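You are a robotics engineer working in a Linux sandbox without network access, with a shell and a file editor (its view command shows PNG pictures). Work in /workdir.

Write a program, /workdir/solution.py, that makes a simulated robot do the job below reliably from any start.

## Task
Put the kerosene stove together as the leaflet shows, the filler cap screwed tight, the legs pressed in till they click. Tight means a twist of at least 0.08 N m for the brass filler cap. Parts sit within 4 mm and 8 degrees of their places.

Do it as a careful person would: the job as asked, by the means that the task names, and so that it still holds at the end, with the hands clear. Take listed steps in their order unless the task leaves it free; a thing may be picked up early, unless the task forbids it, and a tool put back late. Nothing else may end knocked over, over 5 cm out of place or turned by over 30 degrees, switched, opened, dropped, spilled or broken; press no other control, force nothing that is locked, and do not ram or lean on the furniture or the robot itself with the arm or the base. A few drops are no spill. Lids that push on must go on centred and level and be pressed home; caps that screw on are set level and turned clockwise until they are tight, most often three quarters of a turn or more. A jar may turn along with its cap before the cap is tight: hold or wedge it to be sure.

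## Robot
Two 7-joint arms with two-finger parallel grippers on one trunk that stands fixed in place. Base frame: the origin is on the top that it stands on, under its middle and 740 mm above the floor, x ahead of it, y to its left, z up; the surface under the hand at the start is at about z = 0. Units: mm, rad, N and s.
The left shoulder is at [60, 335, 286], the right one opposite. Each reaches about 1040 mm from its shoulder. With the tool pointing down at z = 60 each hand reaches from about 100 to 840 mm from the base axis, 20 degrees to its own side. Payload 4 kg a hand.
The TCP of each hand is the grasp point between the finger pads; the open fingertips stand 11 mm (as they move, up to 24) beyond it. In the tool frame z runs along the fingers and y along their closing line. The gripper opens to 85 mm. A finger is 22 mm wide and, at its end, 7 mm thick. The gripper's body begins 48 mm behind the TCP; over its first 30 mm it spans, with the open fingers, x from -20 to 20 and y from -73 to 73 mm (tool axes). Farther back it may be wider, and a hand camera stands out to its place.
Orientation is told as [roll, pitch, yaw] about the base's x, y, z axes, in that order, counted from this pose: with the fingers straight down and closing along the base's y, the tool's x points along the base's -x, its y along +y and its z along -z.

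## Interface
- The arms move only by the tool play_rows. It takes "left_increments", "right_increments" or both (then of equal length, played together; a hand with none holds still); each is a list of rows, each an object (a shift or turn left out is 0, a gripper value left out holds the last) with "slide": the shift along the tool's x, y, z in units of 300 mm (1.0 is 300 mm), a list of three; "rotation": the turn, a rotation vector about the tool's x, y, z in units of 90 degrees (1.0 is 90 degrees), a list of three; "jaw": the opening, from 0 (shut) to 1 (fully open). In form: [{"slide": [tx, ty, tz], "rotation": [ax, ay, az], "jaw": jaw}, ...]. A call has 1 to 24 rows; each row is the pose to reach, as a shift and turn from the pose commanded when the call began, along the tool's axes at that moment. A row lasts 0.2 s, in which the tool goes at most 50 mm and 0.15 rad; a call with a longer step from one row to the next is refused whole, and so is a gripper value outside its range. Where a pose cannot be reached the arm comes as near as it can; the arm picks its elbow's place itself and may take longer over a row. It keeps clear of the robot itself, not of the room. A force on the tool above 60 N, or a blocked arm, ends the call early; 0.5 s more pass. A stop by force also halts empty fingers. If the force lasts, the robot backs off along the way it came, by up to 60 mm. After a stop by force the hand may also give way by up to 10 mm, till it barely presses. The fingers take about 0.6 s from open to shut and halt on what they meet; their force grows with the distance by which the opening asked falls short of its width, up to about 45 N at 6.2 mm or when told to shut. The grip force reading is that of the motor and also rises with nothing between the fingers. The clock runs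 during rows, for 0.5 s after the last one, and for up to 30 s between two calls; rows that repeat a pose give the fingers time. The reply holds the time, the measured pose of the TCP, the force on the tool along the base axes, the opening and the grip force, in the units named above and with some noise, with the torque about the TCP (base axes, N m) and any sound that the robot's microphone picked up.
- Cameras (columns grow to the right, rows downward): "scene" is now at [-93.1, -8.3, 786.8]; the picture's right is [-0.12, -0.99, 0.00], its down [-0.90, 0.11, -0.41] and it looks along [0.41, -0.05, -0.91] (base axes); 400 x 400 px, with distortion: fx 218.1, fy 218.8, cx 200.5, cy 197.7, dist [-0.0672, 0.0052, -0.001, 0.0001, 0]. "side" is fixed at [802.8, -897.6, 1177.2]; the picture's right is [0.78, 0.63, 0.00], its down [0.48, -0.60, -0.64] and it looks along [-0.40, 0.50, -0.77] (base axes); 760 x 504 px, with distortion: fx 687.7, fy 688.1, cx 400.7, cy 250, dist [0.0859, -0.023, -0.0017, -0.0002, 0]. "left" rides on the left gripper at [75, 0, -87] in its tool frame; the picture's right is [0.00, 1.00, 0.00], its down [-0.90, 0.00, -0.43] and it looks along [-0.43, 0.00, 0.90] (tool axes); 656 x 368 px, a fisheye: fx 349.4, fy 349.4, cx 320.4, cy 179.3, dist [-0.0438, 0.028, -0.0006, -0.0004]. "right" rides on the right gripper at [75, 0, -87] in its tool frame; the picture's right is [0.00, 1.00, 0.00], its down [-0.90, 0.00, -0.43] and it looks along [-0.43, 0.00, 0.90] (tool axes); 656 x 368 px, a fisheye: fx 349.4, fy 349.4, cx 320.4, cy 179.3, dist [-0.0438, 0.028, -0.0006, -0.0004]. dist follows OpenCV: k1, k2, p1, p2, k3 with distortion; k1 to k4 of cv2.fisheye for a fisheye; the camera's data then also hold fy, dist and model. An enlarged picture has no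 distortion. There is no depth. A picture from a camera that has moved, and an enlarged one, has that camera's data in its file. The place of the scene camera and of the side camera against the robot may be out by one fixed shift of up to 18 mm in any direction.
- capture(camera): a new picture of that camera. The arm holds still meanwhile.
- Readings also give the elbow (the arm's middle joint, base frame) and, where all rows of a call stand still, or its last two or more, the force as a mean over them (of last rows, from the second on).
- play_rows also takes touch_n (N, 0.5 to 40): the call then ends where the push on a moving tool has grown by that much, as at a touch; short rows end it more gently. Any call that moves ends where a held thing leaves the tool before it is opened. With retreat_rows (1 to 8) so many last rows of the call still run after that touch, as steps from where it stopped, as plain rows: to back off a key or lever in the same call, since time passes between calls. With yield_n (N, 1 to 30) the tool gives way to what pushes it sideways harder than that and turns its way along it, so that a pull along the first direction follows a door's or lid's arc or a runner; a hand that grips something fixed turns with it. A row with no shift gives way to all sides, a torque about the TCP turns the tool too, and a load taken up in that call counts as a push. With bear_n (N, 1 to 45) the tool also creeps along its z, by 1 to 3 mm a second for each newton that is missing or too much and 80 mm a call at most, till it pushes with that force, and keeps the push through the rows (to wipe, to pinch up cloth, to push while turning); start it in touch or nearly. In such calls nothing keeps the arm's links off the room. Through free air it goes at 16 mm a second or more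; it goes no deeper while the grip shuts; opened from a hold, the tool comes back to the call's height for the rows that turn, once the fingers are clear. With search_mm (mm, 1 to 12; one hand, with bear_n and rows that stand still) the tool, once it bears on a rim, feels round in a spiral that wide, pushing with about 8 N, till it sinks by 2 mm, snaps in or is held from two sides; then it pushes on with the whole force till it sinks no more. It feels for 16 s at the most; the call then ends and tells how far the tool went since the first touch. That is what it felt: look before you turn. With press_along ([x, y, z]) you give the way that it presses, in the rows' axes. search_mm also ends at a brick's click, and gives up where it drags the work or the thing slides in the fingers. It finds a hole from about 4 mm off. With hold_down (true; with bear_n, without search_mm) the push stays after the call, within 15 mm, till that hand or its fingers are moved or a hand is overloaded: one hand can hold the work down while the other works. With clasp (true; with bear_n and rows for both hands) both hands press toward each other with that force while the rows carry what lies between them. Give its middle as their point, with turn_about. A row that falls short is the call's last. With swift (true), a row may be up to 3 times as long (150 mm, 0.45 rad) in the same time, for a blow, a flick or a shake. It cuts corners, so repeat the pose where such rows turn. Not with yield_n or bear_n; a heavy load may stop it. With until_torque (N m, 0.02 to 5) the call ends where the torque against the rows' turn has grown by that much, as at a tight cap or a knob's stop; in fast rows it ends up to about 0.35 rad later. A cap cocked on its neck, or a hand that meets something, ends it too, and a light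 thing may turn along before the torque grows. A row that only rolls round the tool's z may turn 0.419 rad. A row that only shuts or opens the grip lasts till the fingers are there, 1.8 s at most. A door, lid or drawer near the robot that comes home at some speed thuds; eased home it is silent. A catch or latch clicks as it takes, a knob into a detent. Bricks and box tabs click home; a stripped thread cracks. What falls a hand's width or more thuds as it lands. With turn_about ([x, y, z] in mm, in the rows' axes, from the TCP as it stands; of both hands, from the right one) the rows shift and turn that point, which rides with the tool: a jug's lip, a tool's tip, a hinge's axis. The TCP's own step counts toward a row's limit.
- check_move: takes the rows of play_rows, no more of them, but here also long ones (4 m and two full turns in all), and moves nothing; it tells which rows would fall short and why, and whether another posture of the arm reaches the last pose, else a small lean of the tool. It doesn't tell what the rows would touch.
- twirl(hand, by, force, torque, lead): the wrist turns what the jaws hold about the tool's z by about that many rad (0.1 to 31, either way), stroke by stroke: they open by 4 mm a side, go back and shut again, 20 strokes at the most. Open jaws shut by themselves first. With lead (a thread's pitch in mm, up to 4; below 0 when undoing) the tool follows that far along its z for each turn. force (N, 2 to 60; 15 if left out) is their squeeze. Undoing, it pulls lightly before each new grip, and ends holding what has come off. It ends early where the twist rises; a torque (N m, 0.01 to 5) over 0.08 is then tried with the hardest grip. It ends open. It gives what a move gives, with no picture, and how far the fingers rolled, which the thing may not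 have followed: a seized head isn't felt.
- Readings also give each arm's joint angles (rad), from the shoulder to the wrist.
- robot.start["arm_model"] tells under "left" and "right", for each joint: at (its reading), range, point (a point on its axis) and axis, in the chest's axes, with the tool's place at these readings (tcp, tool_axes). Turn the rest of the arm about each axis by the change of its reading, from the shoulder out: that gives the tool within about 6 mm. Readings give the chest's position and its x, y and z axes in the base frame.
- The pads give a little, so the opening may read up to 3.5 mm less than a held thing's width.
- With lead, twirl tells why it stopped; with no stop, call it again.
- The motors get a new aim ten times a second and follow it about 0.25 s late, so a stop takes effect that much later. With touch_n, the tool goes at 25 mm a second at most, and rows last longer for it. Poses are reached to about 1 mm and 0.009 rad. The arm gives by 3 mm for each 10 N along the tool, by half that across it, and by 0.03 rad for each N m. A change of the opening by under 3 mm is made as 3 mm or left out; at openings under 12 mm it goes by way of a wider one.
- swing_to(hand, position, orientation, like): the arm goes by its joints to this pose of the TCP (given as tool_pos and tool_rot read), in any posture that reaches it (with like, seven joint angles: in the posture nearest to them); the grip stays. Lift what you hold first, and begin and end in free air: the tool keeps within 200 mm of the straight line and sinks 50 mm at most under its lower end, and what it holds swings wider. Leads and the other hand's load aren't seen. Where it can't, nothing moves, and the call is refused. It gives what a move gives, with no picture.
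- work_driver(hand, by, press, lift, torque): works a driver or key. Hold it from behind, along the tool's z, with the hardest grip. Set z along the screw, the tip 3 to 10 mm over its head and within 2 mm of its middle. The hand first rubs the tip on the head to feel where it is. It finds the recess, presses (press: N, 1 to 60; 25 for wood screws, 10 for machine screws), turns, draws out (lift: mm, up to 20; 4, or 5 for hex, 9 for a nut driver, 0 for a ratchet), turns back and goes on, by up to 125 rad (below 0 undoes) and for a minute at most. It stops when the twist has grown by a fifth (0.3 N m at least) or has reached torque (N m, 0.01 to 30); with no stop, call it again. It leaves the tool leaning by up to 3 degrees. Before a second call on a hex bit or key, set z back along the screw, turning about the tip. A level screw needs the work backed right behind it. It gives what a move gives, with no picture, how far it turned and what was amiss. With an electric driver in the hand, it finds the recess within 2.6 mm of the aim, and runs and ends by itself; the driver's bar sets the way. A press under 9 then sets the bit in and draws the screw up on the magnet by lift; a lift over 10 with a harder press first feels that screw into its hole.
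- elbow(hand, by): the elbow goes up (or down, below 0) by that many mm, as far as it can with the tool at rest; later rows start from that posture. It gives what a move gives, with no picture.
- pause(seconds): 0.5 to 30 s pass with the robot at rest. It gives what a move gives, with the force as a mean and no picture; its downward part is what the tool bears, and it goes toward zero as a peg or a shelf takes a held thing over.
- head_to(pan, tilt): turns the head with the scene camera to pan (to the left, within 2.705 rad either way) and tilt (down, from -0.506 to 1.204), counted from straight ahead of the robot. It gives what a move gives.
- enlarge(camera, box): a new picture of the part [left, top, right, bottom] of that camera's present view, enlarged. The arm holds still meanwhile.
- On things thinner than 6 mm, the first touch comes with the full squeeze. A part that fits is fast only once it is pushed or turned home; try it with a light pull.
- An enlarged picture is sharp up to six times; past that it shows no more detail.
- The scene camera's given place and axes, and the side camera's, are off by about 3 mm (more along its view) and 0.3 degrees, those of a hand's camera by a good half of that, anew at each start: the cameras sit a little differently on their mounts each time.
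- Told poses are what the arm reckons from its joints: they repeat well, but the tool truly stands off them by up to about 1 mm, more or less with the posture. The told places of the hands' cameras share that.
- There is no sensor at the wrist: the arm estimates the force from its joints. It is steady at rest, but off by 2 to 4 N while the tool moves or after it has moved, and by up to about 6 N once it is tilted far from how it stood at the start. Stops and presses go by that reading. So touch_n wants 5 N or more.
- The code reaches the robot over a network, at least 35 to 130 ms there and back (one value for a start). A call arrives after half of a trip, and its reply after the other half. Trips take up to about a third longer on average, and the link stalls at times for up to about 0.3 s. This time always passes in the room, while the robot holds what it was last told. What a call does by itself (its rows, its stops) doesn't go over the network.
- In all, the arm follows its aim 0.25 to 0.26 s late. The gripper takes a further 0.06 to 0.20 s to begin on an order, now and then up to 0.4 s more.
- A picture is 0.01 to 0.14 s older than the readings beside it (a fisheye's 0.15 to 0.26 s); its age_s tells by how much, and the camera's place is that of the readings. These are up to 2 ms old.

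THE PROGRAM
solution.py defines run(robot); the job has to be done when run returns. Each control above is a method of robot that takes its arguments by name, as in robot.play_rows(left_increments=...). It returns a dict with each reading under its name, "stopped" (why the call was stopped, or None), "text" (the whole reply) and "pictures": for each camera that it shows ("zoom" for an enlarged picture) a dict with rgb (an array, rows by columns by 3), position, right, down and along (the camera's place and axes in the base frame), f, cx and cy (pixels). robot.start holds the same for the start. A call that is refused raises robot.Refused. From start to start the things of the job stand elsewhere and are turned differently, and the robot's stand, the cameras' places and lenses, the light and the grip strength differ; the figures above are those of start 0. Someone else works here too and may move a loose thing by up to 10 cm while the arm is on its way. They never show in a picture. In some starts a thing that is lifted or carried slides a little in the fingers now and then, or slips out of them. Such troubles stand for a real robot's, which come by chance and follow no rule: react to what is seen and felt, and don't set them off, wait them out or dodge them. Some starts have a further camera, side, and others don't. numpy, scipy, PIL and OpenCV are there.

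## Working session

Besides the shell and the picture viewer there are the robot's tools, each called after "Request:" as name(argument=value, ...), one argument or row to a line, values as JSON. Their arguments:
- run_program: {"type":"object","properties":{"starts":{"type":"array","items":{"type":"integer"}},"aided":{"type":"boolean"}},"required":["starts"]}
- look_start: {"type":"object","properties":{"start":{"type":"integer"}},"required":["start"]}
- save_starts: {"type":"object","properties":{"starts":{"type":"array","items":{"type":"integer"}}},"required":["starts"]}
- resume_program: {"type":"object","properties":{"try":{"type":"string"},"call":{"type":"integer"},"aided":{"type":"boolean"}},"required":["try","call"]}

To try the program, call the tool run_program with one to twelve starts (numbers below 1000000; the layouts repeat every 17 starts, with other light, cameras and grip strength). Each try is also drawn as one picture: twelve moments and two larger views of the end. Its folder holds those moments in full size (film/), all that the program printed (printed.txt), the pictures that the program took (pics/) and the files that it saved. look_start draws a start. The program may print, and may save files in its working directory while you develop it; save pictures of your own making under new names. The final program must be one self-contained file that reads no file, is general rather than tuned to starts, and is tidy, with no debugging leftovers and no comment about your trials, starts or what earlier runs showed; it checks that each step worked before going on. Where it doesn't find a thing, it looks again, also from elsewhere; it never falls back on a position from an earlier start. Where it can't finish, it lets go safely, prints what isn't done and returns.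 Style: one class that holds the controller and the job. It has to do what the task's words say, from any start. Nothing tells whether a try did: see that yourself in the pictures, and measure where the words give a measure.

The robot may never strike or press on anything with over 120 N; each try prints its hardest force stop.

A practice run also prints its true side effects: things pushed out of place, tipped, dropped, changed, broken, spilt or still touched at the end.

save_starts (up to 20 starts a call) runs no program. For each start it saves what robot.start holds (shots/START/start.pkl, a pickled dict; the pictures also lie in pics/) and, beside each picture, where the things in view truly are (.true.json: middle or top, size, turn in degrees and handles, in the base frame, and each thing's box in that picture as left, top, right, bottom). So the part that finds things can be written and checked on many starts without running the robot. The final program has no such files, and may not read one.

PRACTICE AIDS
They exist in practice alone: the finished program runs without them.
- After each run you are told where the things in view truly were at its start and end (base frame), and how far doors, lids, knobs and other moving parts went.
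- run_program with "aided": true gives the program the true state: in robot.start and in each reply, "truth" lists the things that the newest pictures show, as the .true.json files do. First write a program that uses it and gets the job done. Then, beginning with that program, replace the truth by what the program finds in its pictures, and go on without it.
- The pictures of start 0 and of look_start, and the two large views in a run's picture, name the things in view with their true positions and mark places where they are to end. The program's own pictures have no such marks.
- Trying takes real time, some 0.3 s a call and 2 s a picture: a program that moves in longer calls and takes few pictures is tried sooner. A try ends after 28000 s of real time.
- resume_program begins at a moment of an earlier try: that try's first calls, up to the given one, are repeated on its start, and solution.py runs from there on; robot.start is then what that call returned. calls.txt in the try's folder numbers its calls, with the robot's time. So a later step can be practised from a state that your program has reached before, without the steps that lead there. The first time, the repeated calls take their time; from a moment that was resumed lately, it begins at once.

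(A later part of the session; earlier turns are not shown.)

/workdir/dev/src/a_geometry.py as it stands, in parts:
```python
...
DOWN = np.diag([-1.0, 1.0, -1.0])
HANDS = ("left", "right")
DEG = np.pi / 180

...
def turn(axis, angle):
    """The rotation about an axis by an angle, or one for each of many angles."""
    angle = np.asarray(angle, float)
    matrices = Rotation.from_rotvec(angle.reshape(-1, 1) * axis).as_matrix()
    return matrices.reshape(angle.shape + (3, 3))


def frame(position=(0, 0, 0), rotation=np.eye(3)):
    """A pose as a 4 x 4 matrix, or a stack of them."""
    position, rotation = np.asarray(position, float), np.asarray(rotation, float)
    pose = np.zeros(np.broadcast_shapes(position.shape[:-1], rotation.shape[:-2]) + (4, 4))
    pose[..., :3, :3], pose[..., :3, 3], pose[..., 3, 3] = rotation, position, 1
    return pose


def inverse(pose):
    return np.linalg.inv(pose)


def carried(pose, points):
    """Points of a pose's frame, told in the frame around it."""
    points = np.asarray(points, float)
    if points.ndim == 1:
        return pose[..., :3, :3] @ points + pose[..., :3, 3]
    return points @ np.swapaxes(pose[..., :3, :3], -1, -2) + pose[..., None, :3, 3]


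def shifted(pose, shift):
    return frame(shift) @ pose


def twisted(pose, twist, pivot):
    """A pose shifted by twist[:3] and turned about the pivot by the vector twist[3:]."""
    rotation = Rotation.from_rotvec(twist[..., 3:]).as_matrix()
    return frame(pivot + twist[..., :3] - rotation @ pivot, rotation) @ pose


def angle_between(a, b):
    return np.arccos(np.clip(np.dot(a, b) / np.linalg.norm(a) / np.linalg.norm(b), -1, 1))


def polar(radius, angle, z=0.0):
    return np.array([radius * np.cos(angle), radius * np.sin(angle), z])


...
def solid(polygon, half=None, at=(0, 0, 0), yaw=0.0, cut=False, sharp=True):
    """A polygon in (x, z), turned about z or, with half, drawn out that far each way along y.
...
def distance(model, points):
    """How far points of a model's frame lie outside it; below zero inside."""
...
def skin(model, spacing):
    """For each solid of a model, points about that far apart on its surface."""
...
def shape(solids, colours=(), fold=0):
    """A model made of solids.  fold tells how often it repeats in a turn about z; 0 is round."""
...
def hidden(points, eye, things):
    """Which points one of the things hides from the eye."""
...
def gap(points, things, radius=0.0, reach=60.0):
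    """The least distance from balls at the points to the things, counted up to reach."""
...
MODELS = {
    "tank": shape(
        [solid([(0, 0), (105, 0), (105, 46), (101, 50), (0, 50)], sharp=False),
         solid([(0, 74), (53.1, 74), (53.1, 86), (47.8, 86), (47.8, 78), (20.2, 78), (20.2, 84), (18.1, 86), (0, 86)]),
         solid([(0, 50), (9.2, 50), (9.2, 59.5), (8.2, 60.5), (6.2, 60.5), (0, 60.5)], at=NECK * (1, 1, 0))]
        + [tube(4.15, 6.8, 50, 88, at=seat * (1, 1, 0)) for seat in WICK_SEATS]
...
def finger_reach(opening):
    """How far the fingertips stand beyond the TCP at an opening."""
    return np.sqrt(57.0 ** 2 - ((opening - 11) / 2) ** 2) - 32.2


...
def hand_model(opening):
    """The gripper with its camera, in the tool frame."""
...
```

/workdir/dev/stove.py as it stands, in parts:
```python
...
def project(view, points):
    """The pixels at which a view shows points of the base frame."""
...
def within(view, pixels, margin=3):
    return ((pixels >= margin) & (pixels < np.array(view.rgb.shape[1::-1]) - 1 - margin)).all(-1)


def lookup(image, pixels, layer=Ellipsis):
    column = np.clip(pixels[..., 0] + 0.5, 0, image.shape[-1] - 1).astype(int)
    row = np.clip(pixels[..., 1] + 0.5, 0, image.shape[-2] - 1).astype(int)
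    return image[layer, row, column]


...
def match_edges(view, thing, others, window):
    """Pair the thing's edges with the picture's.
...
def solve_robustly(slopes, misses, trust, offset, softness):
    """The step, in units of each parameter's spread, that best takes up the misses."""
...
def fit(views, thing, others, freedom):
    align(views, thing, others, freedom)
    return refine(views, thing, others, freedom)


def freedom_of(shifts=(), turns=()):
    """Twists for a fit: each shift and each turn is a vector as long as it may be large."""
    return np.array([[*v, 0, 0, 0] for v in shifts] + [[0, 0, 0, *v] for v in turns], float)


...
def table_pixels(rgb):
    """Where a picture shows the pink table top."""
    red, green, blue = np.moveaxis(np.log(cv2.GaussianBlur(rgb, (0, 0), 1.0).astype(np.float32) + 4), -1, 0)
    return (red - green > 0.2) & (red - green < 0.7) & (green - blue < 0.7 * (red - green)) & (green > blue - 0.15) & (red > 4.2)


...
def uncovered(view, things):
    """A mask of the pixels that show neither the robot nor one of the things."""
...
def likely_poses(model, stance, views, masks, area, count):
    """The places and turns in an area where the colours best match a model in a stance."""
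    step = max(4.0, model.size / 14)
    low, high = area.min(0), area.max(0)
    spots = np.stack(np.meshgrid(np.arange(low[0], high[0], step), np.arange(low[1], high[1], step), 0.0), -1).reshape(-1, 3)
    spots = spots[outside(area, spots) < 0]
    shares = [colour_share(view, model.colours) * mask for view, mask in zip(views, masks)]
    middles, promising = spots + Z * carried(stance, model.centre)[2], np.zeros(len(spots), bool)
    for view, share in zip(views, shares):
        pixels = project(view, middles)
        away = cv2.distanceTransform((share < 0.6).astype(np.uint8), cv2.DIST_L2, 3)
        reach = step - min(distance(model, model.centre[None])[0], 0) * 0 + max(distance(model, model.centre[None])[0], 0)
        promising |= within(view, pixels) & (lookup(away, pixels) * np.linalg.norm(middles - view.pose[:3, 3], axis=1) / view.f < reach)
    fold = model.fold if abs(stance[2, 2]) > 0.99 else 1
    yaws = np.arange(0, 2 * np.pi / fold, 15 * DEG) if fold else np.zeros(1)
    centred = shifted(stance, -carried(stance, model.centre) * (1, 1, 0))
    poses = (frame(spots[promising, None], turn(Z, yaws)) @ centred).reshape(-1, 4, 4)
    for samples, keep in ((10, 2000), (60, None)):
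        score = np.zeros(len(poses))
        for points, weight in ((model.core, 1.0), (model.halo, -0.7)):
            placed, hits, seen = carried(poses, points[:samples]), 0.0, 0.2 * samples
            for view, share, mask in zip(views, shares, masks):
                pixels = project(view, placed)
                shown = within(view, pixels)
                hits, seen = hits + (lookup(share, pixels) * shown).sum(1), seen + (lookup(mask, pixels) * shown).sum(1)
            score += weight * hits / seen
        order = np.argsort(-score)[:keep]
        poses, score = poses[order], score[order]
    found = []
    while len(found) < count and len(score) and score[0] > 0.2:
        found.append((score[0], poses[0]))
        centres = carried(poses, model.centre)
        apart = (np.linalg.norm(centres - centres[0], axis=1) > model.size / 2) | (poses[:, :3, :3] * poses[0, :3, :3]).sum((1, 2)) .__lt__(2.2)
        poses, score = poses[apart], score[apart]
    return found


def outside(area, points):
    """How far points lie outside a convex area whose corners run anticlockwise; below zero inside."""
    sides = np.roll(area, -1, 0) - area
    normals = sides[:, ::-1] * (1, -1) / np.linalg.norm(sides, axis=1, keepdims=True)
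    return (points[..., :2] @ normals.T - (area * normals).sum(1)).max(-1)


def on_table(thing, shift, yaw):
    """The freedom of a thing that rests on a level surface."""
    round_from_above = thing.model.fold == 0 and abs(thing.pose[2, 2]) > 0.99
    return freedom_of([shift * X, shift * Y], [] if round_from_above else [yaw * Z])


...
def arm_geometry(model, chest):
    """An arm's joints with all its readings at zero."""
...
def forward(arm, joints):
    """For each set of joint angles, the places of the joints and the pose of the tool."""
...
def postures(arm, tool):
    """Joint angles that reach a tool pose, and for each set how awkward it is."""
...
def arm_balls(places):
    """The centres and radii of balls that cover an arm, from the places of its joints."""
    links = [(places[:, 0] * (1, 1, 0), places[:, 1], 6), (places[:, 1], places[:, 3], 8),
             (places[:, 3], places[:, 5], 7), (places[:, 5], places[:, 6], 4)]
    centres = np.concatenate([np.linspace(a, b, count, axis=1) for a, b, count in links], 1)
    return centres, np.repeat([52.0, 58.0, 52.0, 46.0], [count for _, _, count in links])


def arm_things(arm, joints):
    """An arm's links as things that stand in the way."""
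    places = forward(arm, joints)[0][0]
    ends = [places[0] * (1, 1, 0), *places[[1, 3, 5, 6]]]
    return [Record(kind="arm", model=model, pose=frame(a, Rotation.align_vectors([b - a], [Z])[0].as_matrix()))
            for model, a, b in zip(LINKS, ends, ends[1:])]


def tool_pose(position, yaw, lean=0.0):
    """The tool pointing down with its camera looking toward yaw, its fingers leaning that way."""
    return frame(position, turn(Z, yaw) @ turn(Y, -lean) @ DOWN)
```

```bash
cd /workdir/dev; python3 - <<'EOF'
p='/workdir/dev/src/a_geometry.py'; s=open(p).read()
s=s.replace('''MAST = ''','''# The wicks and the legs come standing in wooden blocks; each such stand is looked for as a whole.
STANDS = {"wick": ("wick block", [(x, y, 4) for x in (-40, 0, 40) for y in (-20, 20)]),
          "leg": ("leg block", [(x, 0, 6) for x in (-45, 0, 45)])}
for pin, (block, holes) in STANDS.items():
    MODELS[pin + " stand"] = shape(
        MODELS[block].solids + [solid(MODELS[pin].solids[0].polygon, at=hole) for hole in holes],
        MODELS[block].colours + MODELS[pin].colours, fold=2)

MAST = ''')
open(p,'w').write(s)
p='/workdir/dev/src/b_vision2.py'; s=open(p).read()
s=s.replace("        reach = step - min(distance(model, model.centre[None])[0], 0) * 0 + max(distance(model, model.centre[None])[0], 0)\n","")
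s=s.replace("    for view, share in zip(views, shares):\n        pixels = project(view, middles)","    reach = step + max(distance(model, model.centre[None])[0], 0)\n    for view, share in zip(views, shares):\n        pixels = project(view, middles)")
s=s.replace('''        apart = (np.linalg.norm(centres - centres[0], axis=1) > model.size / 2) | (poses[:, :3, :3] * poses[0, :3, :3]).sum((1, 2)) .__lt__(2.2)
''','''        alike = (poses[:, :3, :3] * poses[0, :3, :3]).sum((1, 2)) > 1 + 2 * np.cos(25 * DEG)
        apart = (np.linalg.norm(centres - centres[0], axis=1) > model.size / 2) | ~alike
''')
s=s.replace('''.reshape(-1, 4, 4)
''','''.reshape(-1, 4, 4)
    poses = poses[(outside(area, carried(poses, model.core[:10])) < 10).all(1)]
''')
s+='''

def table_outline(picture):
    """The corners of the table top, from a picture of the scene camera."""
    mask = cv2.morphologyEx(table_pixels(picture["rgb"]).astype(np.uint8), cv2.MORPH_OPEN, np.ones((5, 5), np.uint8))
    _, labels, stats, _ = cv2.connectedComponentsWithStats(mask)
    sizes = stats[:, cv2.CC_STAT_AREA] * (np.arange(len(stats)) > 0)
    pixels = np.argwhere((sizes > 0.1 * sizes.max())[labels])[:, None, ::-1].astype(float)
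    lens = np.array([[picture["f"], 0, picture["cx"]], [0, picture.get("fy", picture["f"]), picture["cy"]], [0, 0, 1]])
    slopes = cv2.undistortPoints(pixels, lens, picture.get("dist"))[:, 0]
    rays = slopes @ np.stack([picture["right"], picture["down"]]) + picture["along"]
    rays = rays[rays[:, 2] < -0.3]
    points = picture["position"] - rays * picture["position"][2] / rays[:, 2:]
    corners = cv2.boxPoints(cv2.minAreaRect(points[:, :2].astype(np.float32)))
    return cv2.convexHull(corners, clockwise=False)[:, 0].astype(float)


def camera_pose(picture):
    axes = np.stack([picture["right"], picture["down"], picture["along"]], 1)
    return frame(picture["position"], Rotation.from_matrix(axes).as_matrix())


def search(kind, views, known, area, stances=(np.eye(4),), count=6):
    """Things of a kind that the views may show in an area, the likeliest first, each with its merit."""
    model, found = MODELS[kind], []
    masks = [uncovered(view, known) for view in views]
    for stance in stances:
        for match, pose in likely_poses(model, stance, views, masks, area, count):
            thing = Record(kind=kind, model=model, pose=pose, fitted=False)
            showing = [view for view, mask in zip(views, masks) if share_shown(view, mask, thing) > 0.25]
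            if showing:
                thing.merit = match * fit(showing, thing, known, on_table(thing, max(4, model.size / 10), 12 * DEG))
                if gap(carried(thing.pose, model.core), [MAST, *known]) > -2:
                    found.append(thing)
    return sorted(found, key=lambda thing: -thing.merit)


def share_shown(view, mask, thing):
    pixels = project(view, carried(thing.pose, thing.model.core))
    return np.mean(within(view, pixels) * lookup(mask, pixels))
'''
open(p,'w').write(s)
EOF
cat > src/d_grips.py <<'EOF'


# ---------------------------------------------------------------- grips

LEANS = np.array([0, 15, -15, 30, -30, 45, -45, 60, -60, 70, -70]) * DEG


def pinch(at, width, spare, yaw=0.0, leans=LEANS):
    """Grips whose fingertips, when upright, end at a point of a part that is so wide there.

    spare is by how much the fingers open beyond that width to come and go.
    """
    grips = []
    for lean in leans:
        pivot = np.array(at) + (0, 0, 7 + 5 * abs(np.sin(lean)))
        tool = tool_pose(pivot, yaw, lean) @ frame((0, 0, 7 - finger_reach(width)))
        grips.append(Record(tool=tool, width=width, spare=spare, lean=abs(lean)))
    return grips


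GRIPS = {
    "cap": pinch((0, 0, 5), 26.8, 12),
    "wick": pinch((0, 0, 43), 7.8, 9),
    "narrow tube": pinch((0, 0, 55), 48.2, 14),
    "spreader": pinch((0, 0, 11), 16, 12),
    "wide tube": pinch((0, 44.3, 76), 5.5, 8) + pinch((0, -44.3, 76), 5.5, 8),
    "leg": pinch((0, 0, 84), 13, 9),
    "ring": [grip for angle in np.array([0, 30, 60, 90]) * DEG for side in (-90, 90)
             for grip in pinch(polar(71.4, angle, 1.2), 41.2, 12, angle + side * DEG, LEANS[:7])],
    "rest": pinch((-3, 0, 13), 8.9, 10) + pinch((-3, 0, 13), 8.9, 10, np.pi),
}


def spins(model):
    """The turns about its z that leave a model as it is."""
    return frame(rotation=turn(Z, np.linspace(0, 2 * np.pi, model.fold or 24, endpoint=False)))
EOF
cat > src/e_class.py <<'EOF'


# ---------------------------------------------------------------- the job

class Trouble(Exception):
    """A step did not work as planned."""


class StoveBuilder:
    """Drives both arms to put the stove together."""

    def __init__(self, robot):
        self.robot, self.now = robot, robot.start
        self.arms = {hand: arm_geometry(self.now["arm_model"][hand], self.now["chest position"]) for hand in HANDS}
        self.lenses = {hand: self.now["pictures"][hand] for hand in HANDS}
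        self.mounts = {hand: inverse(self.tool(hand)) @ camera_pose(self.lenses[hand]) for hand in HANDS}
        self.corrections = {hand: np.eye(4) for hand in HANDS}
        self.table = table_outline(self.now["pictures"]["scene"])
        self.things, self.held = [], dict.fromkeys(HANDS)
        self.floor = 285.0
        self.moved = True

    # ------------------------------------------------------------ readings and moves

    def act(self, control, **arguments):
        """Call a control that moves something, and keep its readings."""
        try:
            self.now = getattr(self.robot, control)(**arguments)
        except self.robot.Refused as refusal:
            raise Trouble(f"{control} was refused: {refusal}") from refusal
        self.moved = control != "pause"
        for hand, thing in self.held.items():
            if thing:
                thing.pose = self.tool(hand) @ thing.in_hand
        return self.now

    def tool(self, hand):
        rotation = Rotation.from_euler("xyz", self.now[hand + "_tool_rot"]).as_matrix() @ DOWN
        return frame(self.now[hand + "_tool_pos"], rotation)

    def joints(self, hand):
        return np.array(self.now[hand + "_joint angles"])

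    def opening(self, hand):
        return self.now[hand + "_gripper_width"]

    def rows(self, hand, goal, step):
        """Rows that take the tool straight to a pose, with steps of at most that many mm."""
        move = inverse(self.tool(hand)) @ goal
        rotation = Rotation.from_matrix(move[:3, :3]).as_rotvec()
        count = int(min(24, max(np.linalg.norm(move[:3, 3]) / step, np.linalg.norm(rotation) / 0.12) + 1))
        return [{"slide": (move[:3, 3] * part / 300).tolist(), "rotation": (rotation * part / (np.pi / 2)).tolist()}
                for part in np.arange(1, count + 1) / count]

    def line(self, hand, goal, step=30.0, **options):
        """Move straight to a pose.  Gives why the move was stopped, or None."""
        return self.act("play_rows", **{hand + "_increments": self.rows(hand, goal, step)}, **options)["stopped"]

    def reach(self, hand, goal, tolerance=2.0, step=30.0):
        """Move straight to a pose through free air, and correct till the tool is there."""
        for _ in range(4):
            miss = inverse(self.tool(hand)) @ goal
            if np.abs(carried(miss, [(0, 0, 0), (0, 0, 80), (40, 0, 0)]) - [(0, 0, 0), (0, 0, 80), (40, 0, 0)]).max() < tolerance:
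                return
            stopped = self.line(hand, goal, step)
            if stopped:
                raise Trouble(f"the {hand} hand was stopped: {stopped}")
        if np.linalg.norm(self.tool(hand)[:3, 3] - goal[:3, 3]) > 4:
            raise Trouble(f"the {hand} hand fell short")

    def set_jaw(self, hand, opening):
        self.act("play_rows", **{hand + "_increments": [{"jaw": float(np.clip(opening / 85, 0, 1))}] * 2})

    # ------------------------------------------------------------ paths

    def body(self, hand):
        """An arm's links and its gripper as things."""
        gripper = Record(kind="hand", model=hand_model(round(self.opening(hand))), pose=self.tool(hand))
        return arm_things(self.arms[hand], self.joints(hand)) + [gripper]

    def standing(self, *but):
        """The things that are in no hand, but for those named."""
        return [thing for thing in self.things if not any(thing is other for other in (*but, *self.held.values()))]

    def room(self, hand, joints, obstacles):
        """The least distance from an arm with its load, in each of the postures, to the obstacles."""
        places, tools = forward(self.arms[hand], joints)
        points = hand_model(round(self.opening(hand))).skin[::5]
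        if self.held[hand]:
            points = np.vstack([points, carried(self.held[hand].in_hand, self.held[hand].model.skin[::5])])
        points = carried(tools, points)
        balls, radii = arm_balls(places)
        own_base = self.body(hand)[:1]
        return min(gap(points, [MAST, *own_base, *obstacles]), gap(balls[:, 6:], [MAST, *obstacles], radii[6:]),
                   points[..., 2].min() - self.floor, 110 - outside(self.table, points).max())

    def posture(self, hand, tool, near):
        """The handiest joint angles for a tool pose when coming from others, and their cost."""
        joints, awkward = postures(self.arms[hand], tool)
        if not len(joints):
            return None, np.inf
        cost = awkward + np.abs(joints - near) @ (0.2, 0.2, 0.2, 0.2, 0.2, 0.2, 0.1)
        return joints[cost.argmin()], cost.min()

    def sweep(self, hand, first, last):
        """The postures that a swing goes through."""
        return np.linspace(first, last, int(np.abs(last - first) @ (25, 25, 15, 20, 12, 12, 6)) + 2)

    def route(self, hand, goal, obstacles):
        """A free way to a tool pose: the pose to rise to first, and the postures to swing through."""
        start, here = self.tool(hand), self.joints(hand)
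        needed = min(14.0, self.room(hand, here, obstacles) - 1)
        shoulder = self.arms[hand].points[1]
        middle = (start[:3, 3] + goal[:3, 3]) / 2 - shoulder
        detours = [None] + [tool_pose(shoulder + polar(400, np.arctan2(middle[1], middle[0]) * share, 90), yaw)
                            for share in (1, 0) for yaw in (np.pi, np.pi / 2, -np.pi / 2)]
        lowest = min(start[2, 3], goal[2, 3])
        for detour in detours:
            for height in np.arange(lowest, 420, 30):
                risen, above = (shifted(pose, Z * max(0, height - pose[2, 3])) for pose in (start, goal))
                first = here if risen[2, 3] - start[2, 3] < 1 else self.posture(hand, risen, here)[0]
                stops = [first]
                for pose in (detour, above):
                    if pose is not None and stops[-1] is not None:
                        stops.append(self.posture(hand, pose, stops[-1])[0])
                if stops[-1] is None:
                    continue
                below = self.posture(hand, goal, stops[-1])[0]
                if below is None or np.abs(below - stops[-1])[[3, 5, 6]].max() > 1.2:
                    continue
                paths = [self.sweep(hand, a, b) for a, b in zip(stops, stops[1:])]
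                least = min(needed, self.room(hand, below, obstacles) - 1)
                if least > 0 and self.room(hand, np.vstack(paths), obstacles) >= least:
                    return risen, paths
        return None

    def travel(self, hand, goal):
        """Bring the tool to a pose by a free way, moving the other arm aside if need be."""
        other = HANDS[hand == "left"]
        route = self.route(hand, goal, self.standing() + self.body(other))
        if route is None:
            self.park(other, goal)
            route = self.route(hand, goal, self.standing() + self.body(other))
        if route is None:
            raise Trouble(f"the {hand} hand has no free way")
        self.follow(hand, route, goal)

    def follow(self, hand, route, goal):
        risen, paths = route
        self.reach(hand, risen, 5.0)
        for path in paths:
            legs = int(np.abs(path[-1] - path[0])[:6].max() / 1.1) + 1
            for joints in np.linspace(path[0], path[-1], legs + 1)[1:]:
                tool = forward(self.arms[hand], joints)[1][0]
                angles = Rotation.from_matrix(tool[:3, :3] @ DOWN).as_euler("xyz")
                self.act("swing_to", hand=hand, position=tool[:3, 3].tolist(), orientation=angles.tolist(), like=joints.tolist())
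                if self.now["stopped"]:
                    raise Trouble(f"the {hand} hand was stopped: {self.now['stopped']}")
        self.reach(hand, goal, 3.0)

    def park(self, hand, *busy):
        """Take an arm up and away from the stove and from the poses that the other one needs."""
        other, shoulder = HANDS[hand == "left"], self.arms[hand].points[1]
        avoided = np.array([pose[:3, 3] for pose in busy] + [thing.pose[:3, 3] for thing in self.of_kind("tank")])
        choices = []
        for bearing in np.arange(-15, 106, 15) * DEG * np.sign(shoulder[1]):
            for radius in (260, 340):
                place = shoulder + polar(radius, bearing, 105)
                apart = np.linalg.norm((avoided - place)[:, :2], axis=1).min(initial=420)
                for yaw in np.arange(0, 360, 45) * DEG:
                    tool = tool_pose(place, yaw)
                    choices.append((self.posture(hand, tool, self.joints(hand))[1] - apart / 60, len(choices), tool))
        for cost, _, tool in sorted(choices)[:40]:
            route = np.isfinite(cost) and self.route(hand, tool, self.standing() + self.body(other))
            if route:
                return self.follow(hand, route, tool)
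        raise Trouble(f"the {hand} arm cannot get out of the way")

    def take_turn(self, hand, *busy):
        """See that the other arm leaves this one room at the stove and at the poses."""
        other = HANDS[hand == "left"]
        tool = self.tool(other)
        places = [pose[:3, 3] for pose in busy] + [thing.pose[:3, 3] for thing in self.of_kind("tank")]
        if tool[2, 3] < 330 or any(np.linalg.norm((place - tool[:3, 3])[:2]) < 300 for place in places):
            self.park(other, *busy)

    # ------------------------------------------------------------ looking

    def eye(self, hand, tool):
        return tool @ self.mounts[hand] @ self.corrections[hand]

    def view(self, hand, points=None):
        """A picture of a hand's camera: all of it, or enlarged around some points."""
        if self.moved:
            self.act("pause", seconds=0.5)
        if points is None:
            picture = self.robot.capture(camera=hand)["pictures"][hand]
        else:
            picture = self.robot.enlarge(camera=hand, box=self.window(hand, points))["pictures"]["zoom"]
        robot = [MAST, *self.body(HANDS[hand == "left"]), *[self.body(hand)[k] for k in (0, 1, 4)]]
        return Record(rgb=picture["rgb"], pose=camera_pose(picture) @ self.corrections[hand], f=picture["f"],
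                      centre=(picture["cx"] - 0.5, picture["cy"] - 0.5), robot=robot, cache={},
                      fisheye=picture["dist"] if picture.get("model") == "fisheye" else None)

    def window(self, hand, points):
        """The box of a hand camera's picture that holds the points."""
        lens = self.lenses[hand]
        whole = Record(pose=self.eye(hand, self.tool(hand)), f=lens["f"], centre=(lens["cx"], lens["cy"]), fisheye=lens["dist"])
        pixels, size = project(whole, points), np.array(lens["rgb"].shape[1::-1])
        low, high = np.clip(pixels.min(0), 0, size), np.clip(pixels.max(0), 0, size)
        half = np.minimum(max((high - low).max() / 2 + 6, 50), size / 2)
        middle = np.clip((low + high) / 2, half, size - half)
        return [int(value) for value in (*(middle - half), *(middle + half))]

    def around(self, thing, margin):
        """Points that span a thing and a margin around it."""
        points = carried(thing.pose, thing.model.skin[::3])
        return np.vstack([points + margin * way for way in (X, -X, Y, -Y)])

    def vantage(self, target, spot, hands=HANDS, unlike=None):
        """The hand and tool pose that best bring a target, in plain sight, to a spot of the tool frame."""
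        choices = []
        for hand in hands:
            for lean in np.array([0, -20, 20, -40, 40]) * DEG:
                for yaw in np.arange(0, 360, 30) * DEG:
                    tool = tool_pose(target, yaw, lean) @ frame(-np.array(spot))
                    joints, cost = self.posture(hand, tool, self.joints(hand))
                    if joints is not None:
                        sight = self.eye(hand, tool)[:3, 3] - target
                        cost += 2 * angle_between(sight, Z)
                        if unlike is not None:
                            cost += 3 * max(0, 0.9 - angle_between(sight, unlike - target))
                        choices.append((cost, len(choices), hand, tool, joints))
        probes = target + np.array([(0, 0, 0), (12, 0, 0), (-12, 0, 0), (0, 12, 0), (0, -12, 0)])
        for _, _, hand, tool, joints in sorted(choices):
            blockers = [MAST, *self.standing(), *(self.body(side)[0] for side in HANDS)]
            if self.room(hand, joints, self.standing()) > 25 and \
                    hidden(probes, self.eye(hand, tool)[:3, 3], blockers).mean() < 0.5:
                return hand, tool
        return None

    def of_kind(self, kind):
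        return [thing for thing in self.things if thing.kind == kind]

    # ------------------------------------------------------------ finding everything

    def rise(self):
        """Lift both hands above all that can stand on the table."""
        for hand in HANDS:
            self.set_jaw(hand, 85)
            self.line(hand, shifted(self.tool(hand), Z * max(0, 370 - self.tool(hand)[2, 3])))

    def overviews(self, spots):
        """Whole pictures from high above the spots of the table."""
        views, spots = [], [np.append(spot, 20) for spot in spots]
        for spot in sorted(spots, key=lambda spot: (spot[1] > 0, spot[0])):
            found = self.vantage(spot, (-90, 0, 340))
            if found:
                try:
                    self.travel(*found)
                except Trouble:
                    continue
                views.append(self.view(found[0]))
        return views

    def table_spots(self, along, across):
        """Points of the table at these shares of its long and its short side."""
        origin, (short, long) = self.table[0], sorted(self.table[[1, 3]] - self.table[0], key=np.linalg.norm)
        return [origin + a * long + b * short for a in along for b in across]

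    def survey(self):
        """Find the tank, the leaflet and all the parts."""
        wanted = ["tank", "leaflet", "ring", "wick stand", "leg stand", "wide tube", "narrow tube", "spreader", "cap",
                  "rest", "rest", "rest"]
        bases = [self.arms[hand].points[0, :2] for hand in HANDS]
        rounds = [self.table_spots((0.2, 0.5, 0.8), (0.28, 0.72)),
                  [base + (0, side) for base in bases for side in (-110, 110)],
                  self.table_spots((0.1, 0.35, 0.65, 0.9), (0.2, 0.5, 0.8))]
        views = []
        for spots in rounds:
            views += self.overviews([spot for spot in spots if outside(self.table, spot) < 0])
            found, missing = [], []
            for kind in wanted:
                best = search(kind, views, found, self.table)[:1]
                if best and best[0].merit > SURE:
                    found += self.unpacked(best[0])
                else:
                    missing.append(kind)
            if not missing:
                break
        if {"tank", "leaflet"} & set(missing):
            raise Trouble("the " + " and the ".join(missing) + " could not be found")
        self.things, self.floor = found, 0.0
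        self.tank = self.of_kind("tank")[0]

    def unpacked(self, thing):
        """The things that a found one consists of."""
        if not thing.kind.endswith(" stand"):
            return [thing]
        pin = thing.kind.split()[0]
        block, holes = STANDS[pin]
        return [Record(kind=kind, model=MODELS[kind], pose=thing.pose @ frame(place), fitted=False)
                for kind, place in [(block, (0, 0, 0))] + [(pin, hole) for hole in holes]]

    def calibrate(self, hand):
        """Find how a camera truly sits on its hand, by turning it above the tank."""
        tank, views = self.tank, []
        middle = carried(tank.pose, (0, 0, 92))
        found = self.vantage(middle, (0, 0, 190), [hand])
        if not found:
            return
        self.take_turn(hand, found[1])
        self.travel(*found)
        wrist = self.joints(hand)
        for last in sorted((-2.0, 0.0, 2.0), key=lambda angle: -angle * np.sign(wrist[6])):
            joints = np.append(wrist[:6], last + 0.5 * np.sign(wrist[6]))
            self.travel(hand, forward(self.arms[hand], joints)[1][0])
            views.append(self.view(hand, carried(tank.pose, [polar(98, a, 60) for a in np.arange(0, 6.3, 0.4)])))
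        others, tries = self.standing(tank), []
        for yaw in np.arange(0, 360, 60) * DEG:
            tried = Record(model=tank.model, pose=tank.pose @ frame(rotation=turn(Z, yaw)))
            tries.append((fit(views[:1], tried, others, freedom_of([5 * X, 5 * Y, 3 * Z], [4 * DEG * Z])), yaw, tried.pose))
        tank.pose = max(tries)[2]
        sights = []
        for view in views:
            seen = Record(model=tank.model, pose=tank.pose)
            if fit([view], seen, others, freedom_of([7 * X, 7 * Y, 4 * Z], [DEG * Z])) > 0.3:
                sights.append((view, seen))
        if len(sights) < 2:
            raise Trouble("the tank is not where it was")
        tank.pose, change = hand_eye(sights, others, shifted(tank.pose, -Z * tank.pose[2, 3]))
        self.corrections[hand] = self.corrections[hand] @ change
EOF
cat >> src/b_vision2.py <<'EOF'


def hand_eye(sights, others, pose):
    """The pose of a thing and the camera's shift on its mount that agree best with several views.

    Each sight is a view and the thing as fitted to that view alone.
    """
    own = freedom_of([10 * X, 10 * Y, 0.6 * Z], [0.002 * X, 0.002 * Y, 0.1 * Z])
    mount = freedom_of([2 * X, 2 * Y, 3 * Z], [0.003 * X, 0.003 * Y, 0.003 * Z])
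    equations = []
    for view, seen in sights:
        points, misses, change, trust = match_edges(view, seen, others, 2.0)
        points_now = carried(pose @ inverse(seen.pose), points)
        misses = misses + ((points - points_now) * change).sum(1)
        eye, axes = view.pose[:3, 3], view.pose[:3, :3]
        slopes = np.hstack([np.hstack([change, np.cross(points - pose[:3, 3], change)]) @ own.T,
                            -np.hstack([change @ axes, np.cross(points - eye, change) @ axes]) @ mount.T])
        equations.append((slopes, misses, trust))
    slopes, misses, trust = map(np.concatenate, zip(*equations))
    step = np.zeros(12)
    for softness in (30.0, 3.0, 0.7):
        step += solve_robustly(slopes, misses - slopes @ step, trust, step, softness)
    return twisted(pose, step[:6] @ own, pose[:3, 3]), twisted(np.eye(4), step[6:] @ mount, np.zeros(3))
EOF
sed -i 's/^DEG = np.pi \/ 180/DEG = np.pi \/ 180\nSURE = 0.16  # the merit from which a thing counts as found/' src/a_geometry.py
cat > t_dbg.py <<'EOF'


import pickle, time, traceback
np.set_printoptions(precision=2,suppress=True,linewidth=200)
LOG=open('log.txt','w')
def log(*a): print(*a,file=LOG,flush=True)
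_search=search
def search(kind,*a,**k):
    r=_search(kind,*a,**k); log('search',kind,[(round(t.merit,2),carried(t.pose,t.model.centre).round().tolist()) for t in r[:3]]); return r
_fit=fit
class Dbg(StoveBuilder):
    n=0; calls=0
    def act(self,control,**a):
        r=super().act(control,**a); self.calls+=1
        h=a.get('hand') or next((h for h in HANDS if h+'_increments' in a),None)
        if h:
            extra=[l for l in r['text'].split('\n') if not l.startswith(('clock','left_','right_','chest','head','left joints','right joints'))]
            log('  #%d %.1f %s %s'%(self.calls,r['clock'],control,h[0]),r[h+'_tool_pos'],r[h+'_tool_rot'],'F',r[h+'_ft_force'],'w',r[h+'_gripper_width'],{k:v for k,v in a.items() if k not in('hand','position','orientation','like',h+'_increments')} or '',r[h+'_joint angles'] if control=='swing_to' else '',extra or '')
        return r
    def view(self,hand,points=None):
        v=super().view(hand,points); self.n+=1; self.calls+=1; v.n=self.n
        slim=lambda ts:[(t.kind,t.pose) for t in ts]
        d={k:x for k,x in vars(v).items() if k not in('cache','robot','rgb')}
        d.update(hand=hand,now={k:x for k,x in self.now.items() if k not in('pictures','text')},things=slim(self.things),png=cv2.imencode('.png',v.rgb)[1],table=self.table)
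        pickle.dump(d,open('v%03d.pkl'%self.n,'wb')); log('  view',self.n,hand,'zoom %.1f'%(v.f/349.4))
        return v
EOF
cat > t_a.py <<'EOF'
def run(robot):
    b=Dbg(robot); pickle.dump({k:v for k,v in robot.start.items()},open('start.pkl','wb'))
    b.rise(); t=time.process_time(); b.survey(); log('cpu',time.process_time()-t)
    for h in HANDS:
        b.calibrate(h); C=b.corrections[h]
        print(h,b.tank.pose[:3,3],Rotation.from_matrix(b.tank.pose[:3,:3]).as_rotvec()/DEG,C[:3,3],Rotation.from_matrix(C[:3,:3]).as_rotvec()/DEG)
EOF
cat > build.sh <<'EOF'
#!/bin/bash
cd /workdir/dev; cat src/*.py > stove.py; cat stove.py "$@" > ../solution.py; python3 -m py_compile ../solution.py
EOF
./build.sh t_dbg.py t_a.py
```

```text
(no output)
```

Request:
run_program(
  starts=[0],
)

```text
start 0: the program ran to its end; ended at 180 s after 65 calls; force stops 0; side effects: none; picture: runs/008_start0/film.png
truly, at the start (base frame, mm): stiff wick middle [148.0, 173.0, 33.0], turned -91.0 degrees; stiff wick middle [188.0, 172.0, 33.0], turned -91.0 degrees; stiff wick middle [188.0, 132.0, 33.0], turned -91.0 degrees; stiff wick middle [187.0, 92.0, 33.0], turned -91.0 degrees; narrow flame tube middle [399.0, 149.0, 40.0], turned -95.0 degrees; brass flame spreader middle [428.0, 350.0, 13.0], turned 141.0 degrees; wide flame tube middle [505.0, 225.0, 44.0], turned 105.0 degrees; stove top ring middle [374.0, -316.0, 8.0], turned -90.0 degrees; iron pot rest middle [271.0, -462.0, 15.0], turned -62.0 degrees; iron pot rest middle [159.0, -487.0, 15.0], turned 105.0 degrees; iron pot rest middle [250.0, -524.0, 15.0], turned -170.0 degrees; brass filler cap middle [275.0, 365.0, 9.0], turned -80.0 degrees; stove leg middle [148.0, -157.0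, 74.0], turned -117.0 degrees; stove leg middle [128.0, -197.0, 74.0], turned -117.0 degrees; stove leg middle [107.0, -238.0, 74.0], turned -117.0 degrees; leaflet middle [618.0, -320.0, 133.0], turned -87.0 degrees
truly, at the end (base frame, mm): stiff wick middle [148.0, 173.0, 33.0], turned -91.0 degrees; stiff wick middle [188.0, 172.0, 33.0], turned -91.0 degrees; stiff wick middle [148.0, 133.0, 33.0], turned -91.0 degrees; stiff wick middle [188.0, 132.0, 33.0], turned -91.0 degrees; stiff wick middle [147.0, 93.0, 33.0], turned -91.0 degrees; stiff wick middle [187.0, 92.0, 33.0], turned -91.0 degrees; narrow flame tube middle [399.0, 149.0, 40.0], turned -95.0 degrees; brass flame spreader middle [428.0, 350.0, 13.0], turned 141.0 degrees; wide flame tube middle [505.0, 225.0, 44.0], turned 105.0 degrees; stove top ring middle [374.0, -316.0, 8.0], turned -90.0 degrees; iron pot rest middle [271.0, -462.0, 15.0], turned -62.0 degrees; iron pot rest middle [159.0, -487.0, 15.0], turned 105.0 degrees; iron pot rest middle [250.0, -524.0, 15.0], turned -170.0 degrees; brass filler cap middle [275.0, 365.0, 9.0], turned -80.0 degrees; stove leg middle [148.0, -157.0, 74.0], turned -117.0 degrees; stove leg middle [128.0, -197.0, 74.0], turned -117.0 degrees
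left [290.95 -42.21   0.02] [ 0.02  0.14 -0.17] [-0.53 -2.12 -1.19] [ 0.1  -0.04  0.01]
right [290.35 -42.3    0.05] [ 0.02  0.13 -0.07] [ 1.03 -0.41  0.76] [-0.1   0.07  0.01]
```

```bash
cd /workdir; R=$(ls -d runs/* | tail -1); cut -c1-190 $R/log.txt
```

```text
  #1 1.0 play_rows l [536.6, 84.4, 281.3] [0.0, -0.002, 0.0] F [0.1, 0.0, -0.1] w 85.2   
  #2 2.3 play_rows l [536.5, 84.2, 370.8] [0.0, -0.002, 0.0] F [-0.8, -0.1, -0.8] w 85.2   
  #3 3.2 play_rows r [464.4, -437.5, 295.8] [0.0, 0.0, 0.0] F [0.0, 0.0, -0.1] w 85.2   
  #4 4.5 play_rows r [464.3, -437.5, 370.6] [0.0, 0.0, 0.0] F [-0.2, 2.0, 4.0] w 85.2   
  #5 9.5 swing_to r [464.1, -389.5, 357.7] [0.05, -0.028, 1.56] F [-0.6, 2.4, 2.1] w 85.2  [0.25, 0.286, 0.578, 1.396, -0.168, 1.562, -1.26] 
  #6 13.9 swing_to r [459.8, -335.3, 375.8] [-0.002, 0.0, -3.142] F [0.7, 1.5, 1.6] w 85.2  [0.028, 0.206, 0.061, 1.405, -0.014, 1.532, 0.031] 
  #7 17.7 swing_to r [285.5, -627.0, 384.0] [-0.005, -0.002, 1.18] F [0.0, 1.4, 1.5] w 85.2  [-0.874, 0.136, 0.065, 1.464, -0.012, 1.539, -1.025] 
  #8 21.5 swing_to r [-28.2, -663.7, 390.8] [0.0, -0.003, -0.786] F [1.1, 0.6, 2.9] w 85.2  [-1.655, 0.068, 0.199, 1.522, -0.017, 1.552, -2.073] 
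  #9 24.9 swing_to l [161.9, -44.8, 370.4] [0.0, 0.344, 0.002] F [-0.2, -0.4, -0.1] w 85.2  [1.023, 0.279, -0.058, 1.384, -0.288, 1.642, 2.063] 
  view 1 left zoom 1.0
  #12 29.4 swing_to l [388.0, 248.1, 391.2] [-0.002, 0.001, 0.782] F [0.2, -0.9, 0.0] w 85.2  [0.326, 0.054, 0.094, 1.534, -0.009, 1.553, 2.128] 
  #13 33.4 swing_to r [285.9, -626.0, 383.9] [0.005, 0.005, 1.183] F [0.4, 2.5, 2.0] w 85.2  [-0.838, 0.138, 0.093, 1.463, -0.005, 1.543, -1.026] 
  #14 37.1 swing_to r [460.0, -334.4, 376.2] [0.002, -0.004, -3.14] F [0.7, 0.9, 2.6] w 85.2  [-0.007, 0.208, 0.007, 1.401, 0.0, 1.536, 0.017] 
  #15 42.8 swing_to r [506.6, -385.3, 370.3] [-0.003, 0.347, 1.572] F [0.5, -1.1, 2.0] w 85.2  [0.136, 0.325, 0.04, 1.319, 0.333, 1.532, -1.686] 
  view 2 right zoom 1.0
  #18 46.5 swing_to r [480.4, -29.4, 370.4] [-0.002, 0.351, 2.618] F [-1.1, 1.0, 2.3] w 85.2  [0.815, 0.41, -0.005, 1.196, 0.346, 1.459, -1.37] 
  view 3 right zoom 1.0
  #21 50.5 swing_to l [387.5, 423.2, 391.3] [-0.002, -0.002, 1.178] F [-0.5, -2.6, 0.2] w 85.2  [-0.176, 0.058, 0.113, 1.529, -0.007, 1.553, 2.253] 
  #22 52.6 swing_to l [299.7, 575.5, 390.6] [-0.004, -0.002, 1.571] F [-1.5, -1.0, 1.2] w 85.2  [-0.653, 0.063, 0.162, 1.525, -0.012, 1.55, 2.386] 
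  #23 56.3 swing_to l [493.1, 352.7, 370.0] [0.0, 0.344, 2.093] F [-2.5, 1.8, 0.4] w 85.2  [-0.305, 0.204, -0.017, 1.482, -0.337, 1.384, 1.389] 
  view 4 left zoom 1.0
search tank [(np.float64(0.25), [292.0, -41.0, 44.0]), (np.float64(0.19), [292.0, -41.0, 44.0]), (np.float64(0.18), [292.0, -41.0, 44.0])]
search leaflet [(np.float64(0.29), [620.0, -318.0, 133.0]), (np.float64(0.27), [620.0, -318.0, 133.0]), (np.float64(0.2), [619.0, -318.0, 132.0])]
search ring [(np.float64(0.35), [375.0, -314.0, 8.0]), (np.float64(0.35), [375.0, -314.0, 8.0]), (np.float64(0.28), [374.0, -313.0, 8.0])]
search wick stand [(np.float64(0.15), [165.0, 136.0, 31.0]), (np.float64(0.08), [146.0, 156.0, 31.0]), (np.float64(0.07), [145.0, 117.0, 31.0])]
search leg stand [(np.float64(0.21), [129.0, -197.0, 71.0]), (np.float64(0.09), [109.0, -238.0, 71.0]), (np.float64(0.05), [488.0, 205.0, 71.0])]
search wide tube [(np.float64(0.25), [502.0, 227.0, 44.0]), (np.float64(0.04), [428.0, 152.0, 44.0]), (np.float64(0.02), [-66.0, 529.0, 44.0])]
search narrow tube [(np.float64(0.33), [397.0, 153.0, 40.0]), (np.float64(0.13), [519.0, 244.0, 40.0]), (np.float64(0.03), [-108.0, -543.0, 40.0])]
search spreader [(np.float64(0.15), [278.0, 363.0, 12.0]), (np.float64(0.05), [184.0, 185.0, 12.0]), (np.float64(0.05), [181.0, 97.0, 12.0])]
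search cap [(np.float64(0.49), [277.0, 363.0, 9.0]), (np.float64(0.1), [482.0, -666.0, 9.0]), (np.float64(0.09), [170.0, 180.0, 9.0])]
search rest [(np.float64(0.45), [160.0, -486.0, 15.0]), (np.float64(0.44), [272.0, -461.0, 15.0]), (np.float64(0.38), [251.0, -522.0, 15.0])]
search rest [(np.float64(0.44), [272.0, -461.0, 15.0]), (np.float64(0.38), [251.0, -522.0, 15.0]), (np.float64(0.38), [272.0, -461.0, 15.0])]
search rest [(np.float64(0.38), [251.0, -522.0, 15.0]), (np.float64(0.31), [251.0, -523.0, 15.0]), (np.float64(0.25), [250.0, -520.0, 15.0])]
  #26 72.3 swing_to r [366.4, -394.4, 394.2] [-0.007, 0.295, 1.304] F [1.7, 1.4, 1.1] w 85.2  [0.117, 0.033, 0.052, 1.588, 0.281, 1.609, -1.902] 
  #27 75.0 swing_to r [91.1, -439.7, 369.8] [0.003, 0.347, 0.002] F [-0.7, 2.4, 0.4] w 85.2  [-0.7, -0.333, -0.007, 1.976, 0.22, 1.768, -2.435] 
  view 5 right zoom 1.0
  #30 79.1 swing_to l [412.8, 7.4, 368.8] [0.002, 0.325, 1.576] F [0.3, 0.8, 1.4] w 85.2  [0.52, 0.255, -0.058, 1.415, -0.267, 1.3, 1.042] 
  #31 82.1 swing_to l [75.1, -192.3, 370.3] [-0.003, 0.349, 1.047] F [-0.5, -1.0, 0.8] w 85.2  [1.419, 0.293, 0.009, 1.365, -0.232, 1.213, 0.735] 
  view 6 left zoom 1.0
  #34 89.6 swing_to l [87.7, 204.3, 370.5] [0.003, 0.351, -0.518] F [0.6, -1.4, 0.8] w 85.2  [0.972, -0.232, -0.003, 1.911, -0.154, 1.778, 2.677] 
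  view 7 left zoom 1.0
  #37 94.1 swing_to l [183.0, 291.1, 370.9] [0.004, 0.351, 0.527] F [-1.2, -2.3, -0.4] w 85.2  [-0.035, -0.232, 0.026, 1.911, -0.15, 1.777, 2.667] 
  #38 97.7 swing_to l [155.0, 416.6, 370.7] [-0.003, 0.354, 1.572] F [0.1, -1.3, 0.3] w 85.2  [-1.147, -0.232, -0.014, 1.913, -0.159, 1.78, 2.693] 
  #39 100.7 swing_to l [32.3, 455.9, 370.0] [-0.005, 0.351, 2.618] F [-0.9, -0.2, 1.3] w 85.2  [-2.058, -0.237, 0.084, 1.918, -0.148, 1.77, 2.653] 
  view 8 left zoom 1.0
search tank [(np.float64(0.24), [292.0, -41.0, 44.0]), (np.float64(0.19), [292.0, -41.0, 44.0]), (np.float64(0.19), [292.0, -41.0, 44.0])]
search leaflet [(np.float64(0.29), [620.0, -318.0, 132.0]), (np.float64(0.21), [620.0, -318.0, 132.0]), (np.float64(0.14), [629.0, -479.0, 132.0])]
search ring [(np.float64(0.32), [374.0, -314.0, 8.0]), (np.float64(0.32), [374.0, -314.0, 7.0]), (np.float64(0.26), [374.0, -313.0, 8.0])]
search wick stand [(np.float64(0.19), [169.0, 132.0, 31.0]), (np.float64(0.09), [150.0, 153.0, 31.0]), (np.float64(0.09), [149.0, 113.0, 31.0])]
search leg stand [(np.float64(0.22), [129.0, -195.0, 71.0]), (np.float64(0.16), [129.0, -195.0, 71.0]), (np.float64(0.06), [109.0, -236.0, 71.0])]
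search wide tube [(np.float64(0.26), [502.0, 227.0, 44.0]), (np.float64(0.02), [439.0, 171.0, 44.0]), (np.float64(0.01), [500.0, 182.0, 44.0])]
search narrow tube [(np.float64(0.34), [397.0, 153.0, 40.0]), (np.float64(0.13), [519.0, 244.0, 40.0]), (np.float64(0.08), [526.0, 210.0, 40.0])]
search spreader [(np.float64(0.27), [425.0, 353.0, 12.0]), (np.float64(0.14), [278.0, 363.0, 12.0]), (np.float64(0.09), [441.0, 362.0, 12.0])]
search cap [(np.float64(0.48), [277.0, 363.0, 9.0]), (np.float64(0.05), [482.0, -667.0, 9.0]), (np.float64(0.05), [280.0, 372.0, 9.0])]
search rest [(np.float64(0.32), [271.0, -461.0, 15.0]), (np.float64(0.32), [160.0, -487.0, 15.0]), (np.float64(0.29), [251.0, -522.0, 15.0])]
search rest [(np.float64(0.32), [160.0, -487.0, 15.0]), (np.float64(0.29), [251.0, -522.0, 15.0]), (np.float64(0.26), [250.0, -522.0, 15.0])]
search rest [(np.float64(0.29), [251.0, -522.0, 15.0]), (np.float64(0.26), [250.0, -522.0, 15.0]), (np.float64(0.15), [231.0, -528.0, 15.0])]
cpu 34.925981172
  #42 125.0 swing_to l [203.3, 532.1, 368.1] [0.012, 0.34, 1.75] F [-3.0, -0.2, 1.7] w 85.2  [-1.281, 0.051, -0.112, 1.669, -0.171, 1.714, 2.562] 
  #43 128.4 swing_to l [426.6, 344.6, 334.6] [0.014, 0.338, 0.873] F [-1.2, 0.5, 0.7] w 85.2  [-0.222, 0.33, -0.019, 1.426, -0.192, 1.662, 2.482] 
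  #44 131.5 swing_to l [356.5, -41.7, 270.7] [-0.002, 0.346, -0.004] F [0.5, -0.6, 0.4] w 85.2  [0.705, 0.611, -0.073, 1.185, -0.197, 1.599, 2.393] 
  #45 132.6 swing_to l [356.3, -40.8, 270.2] [-0.038, 0.346, -0.115] F [0.2, -1.4, -0.1] w 85.2  [0.714, 0.611, -0.056, 1.185, -0.206, 1.602, 2.506] 
  view 9 left zoom 2.6
  #48 140.2 swing_to l [356.3, -40.8, 270.0] [0.328, -0.103, 1.873] F [-0.6, -1.5, 0.3] w 85.2  [0.738, 0.604, -0.007, 1.194, -0.229, 1.597, 0.529] 
  view 10 left zoom 2.6
  #51 147.8 swing_to l [356.1, -41.2, 270.2] [-0.243, -0.249, -2.364] F [-1.0, -0.7, -1.1] w 85.2  [0.752, 0.609, 0.012, 1.185, -0.236, 1.609, -1.466] 
  view 11 left zoom 2.5
  #54 155.1 swing_to l [388.2, 423.9, 390.6] [-0.004, -0.002, -1.573] F [0.2, -1.5, 0.5] w 85.2  [-0.211, 0.065, 0.079, 1.524, -0.005, 1.557, -1.279] 
  #55 158.4 swing_to r [316.3, -331.9, 347.9] [0.002, 0.356, 1.049] F [0.0, 0.3, 1.6] w 85.2  [0.12, 0.045, -0.169, 1.745, 0.248, 1.614, -2.405] 
  #56 162.2 swing_to r [259.1, 13.9, 270.6] [0.003, 0.351, 2.091] F [2.3, 0.2, 1.9] w 85.2  [1.241, 0.407, -0.003, 1.524, 0.262, 1.454, -2.358] 
  #57 163.3 swing_to r [259.0, 14.1, 270.6] [-0.051, 0.344, 1.939] F [1.6, 0.7, 0.7] w 85.2  [1.26, 0.405, 0.026, 1.527, 0.251, 1.449, -2.491] 
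  view 12 right zoom 2.6
  #60 170.9 swing_to r [259.5, 14.3, 270.8] [0.334, -0.101, -2.353] F [0.2, 0.3, 1.6] w 85.2  [1.211, 0.41, -0.042, 1.52, 0.272, 1.459, -0.511] 
  view 13 right zoom 2.6
  #63 178.6 swing_to r [259.3, 13.8, 270.8] [-0.238, -0.262, -0.305] F [0.5, -0.3, 2.7] w 85.2  [1.239, 0.407, -0.005, 1.524, 0.264, 1.454, 1.496] 
  view 14 right zoom 2.6
```

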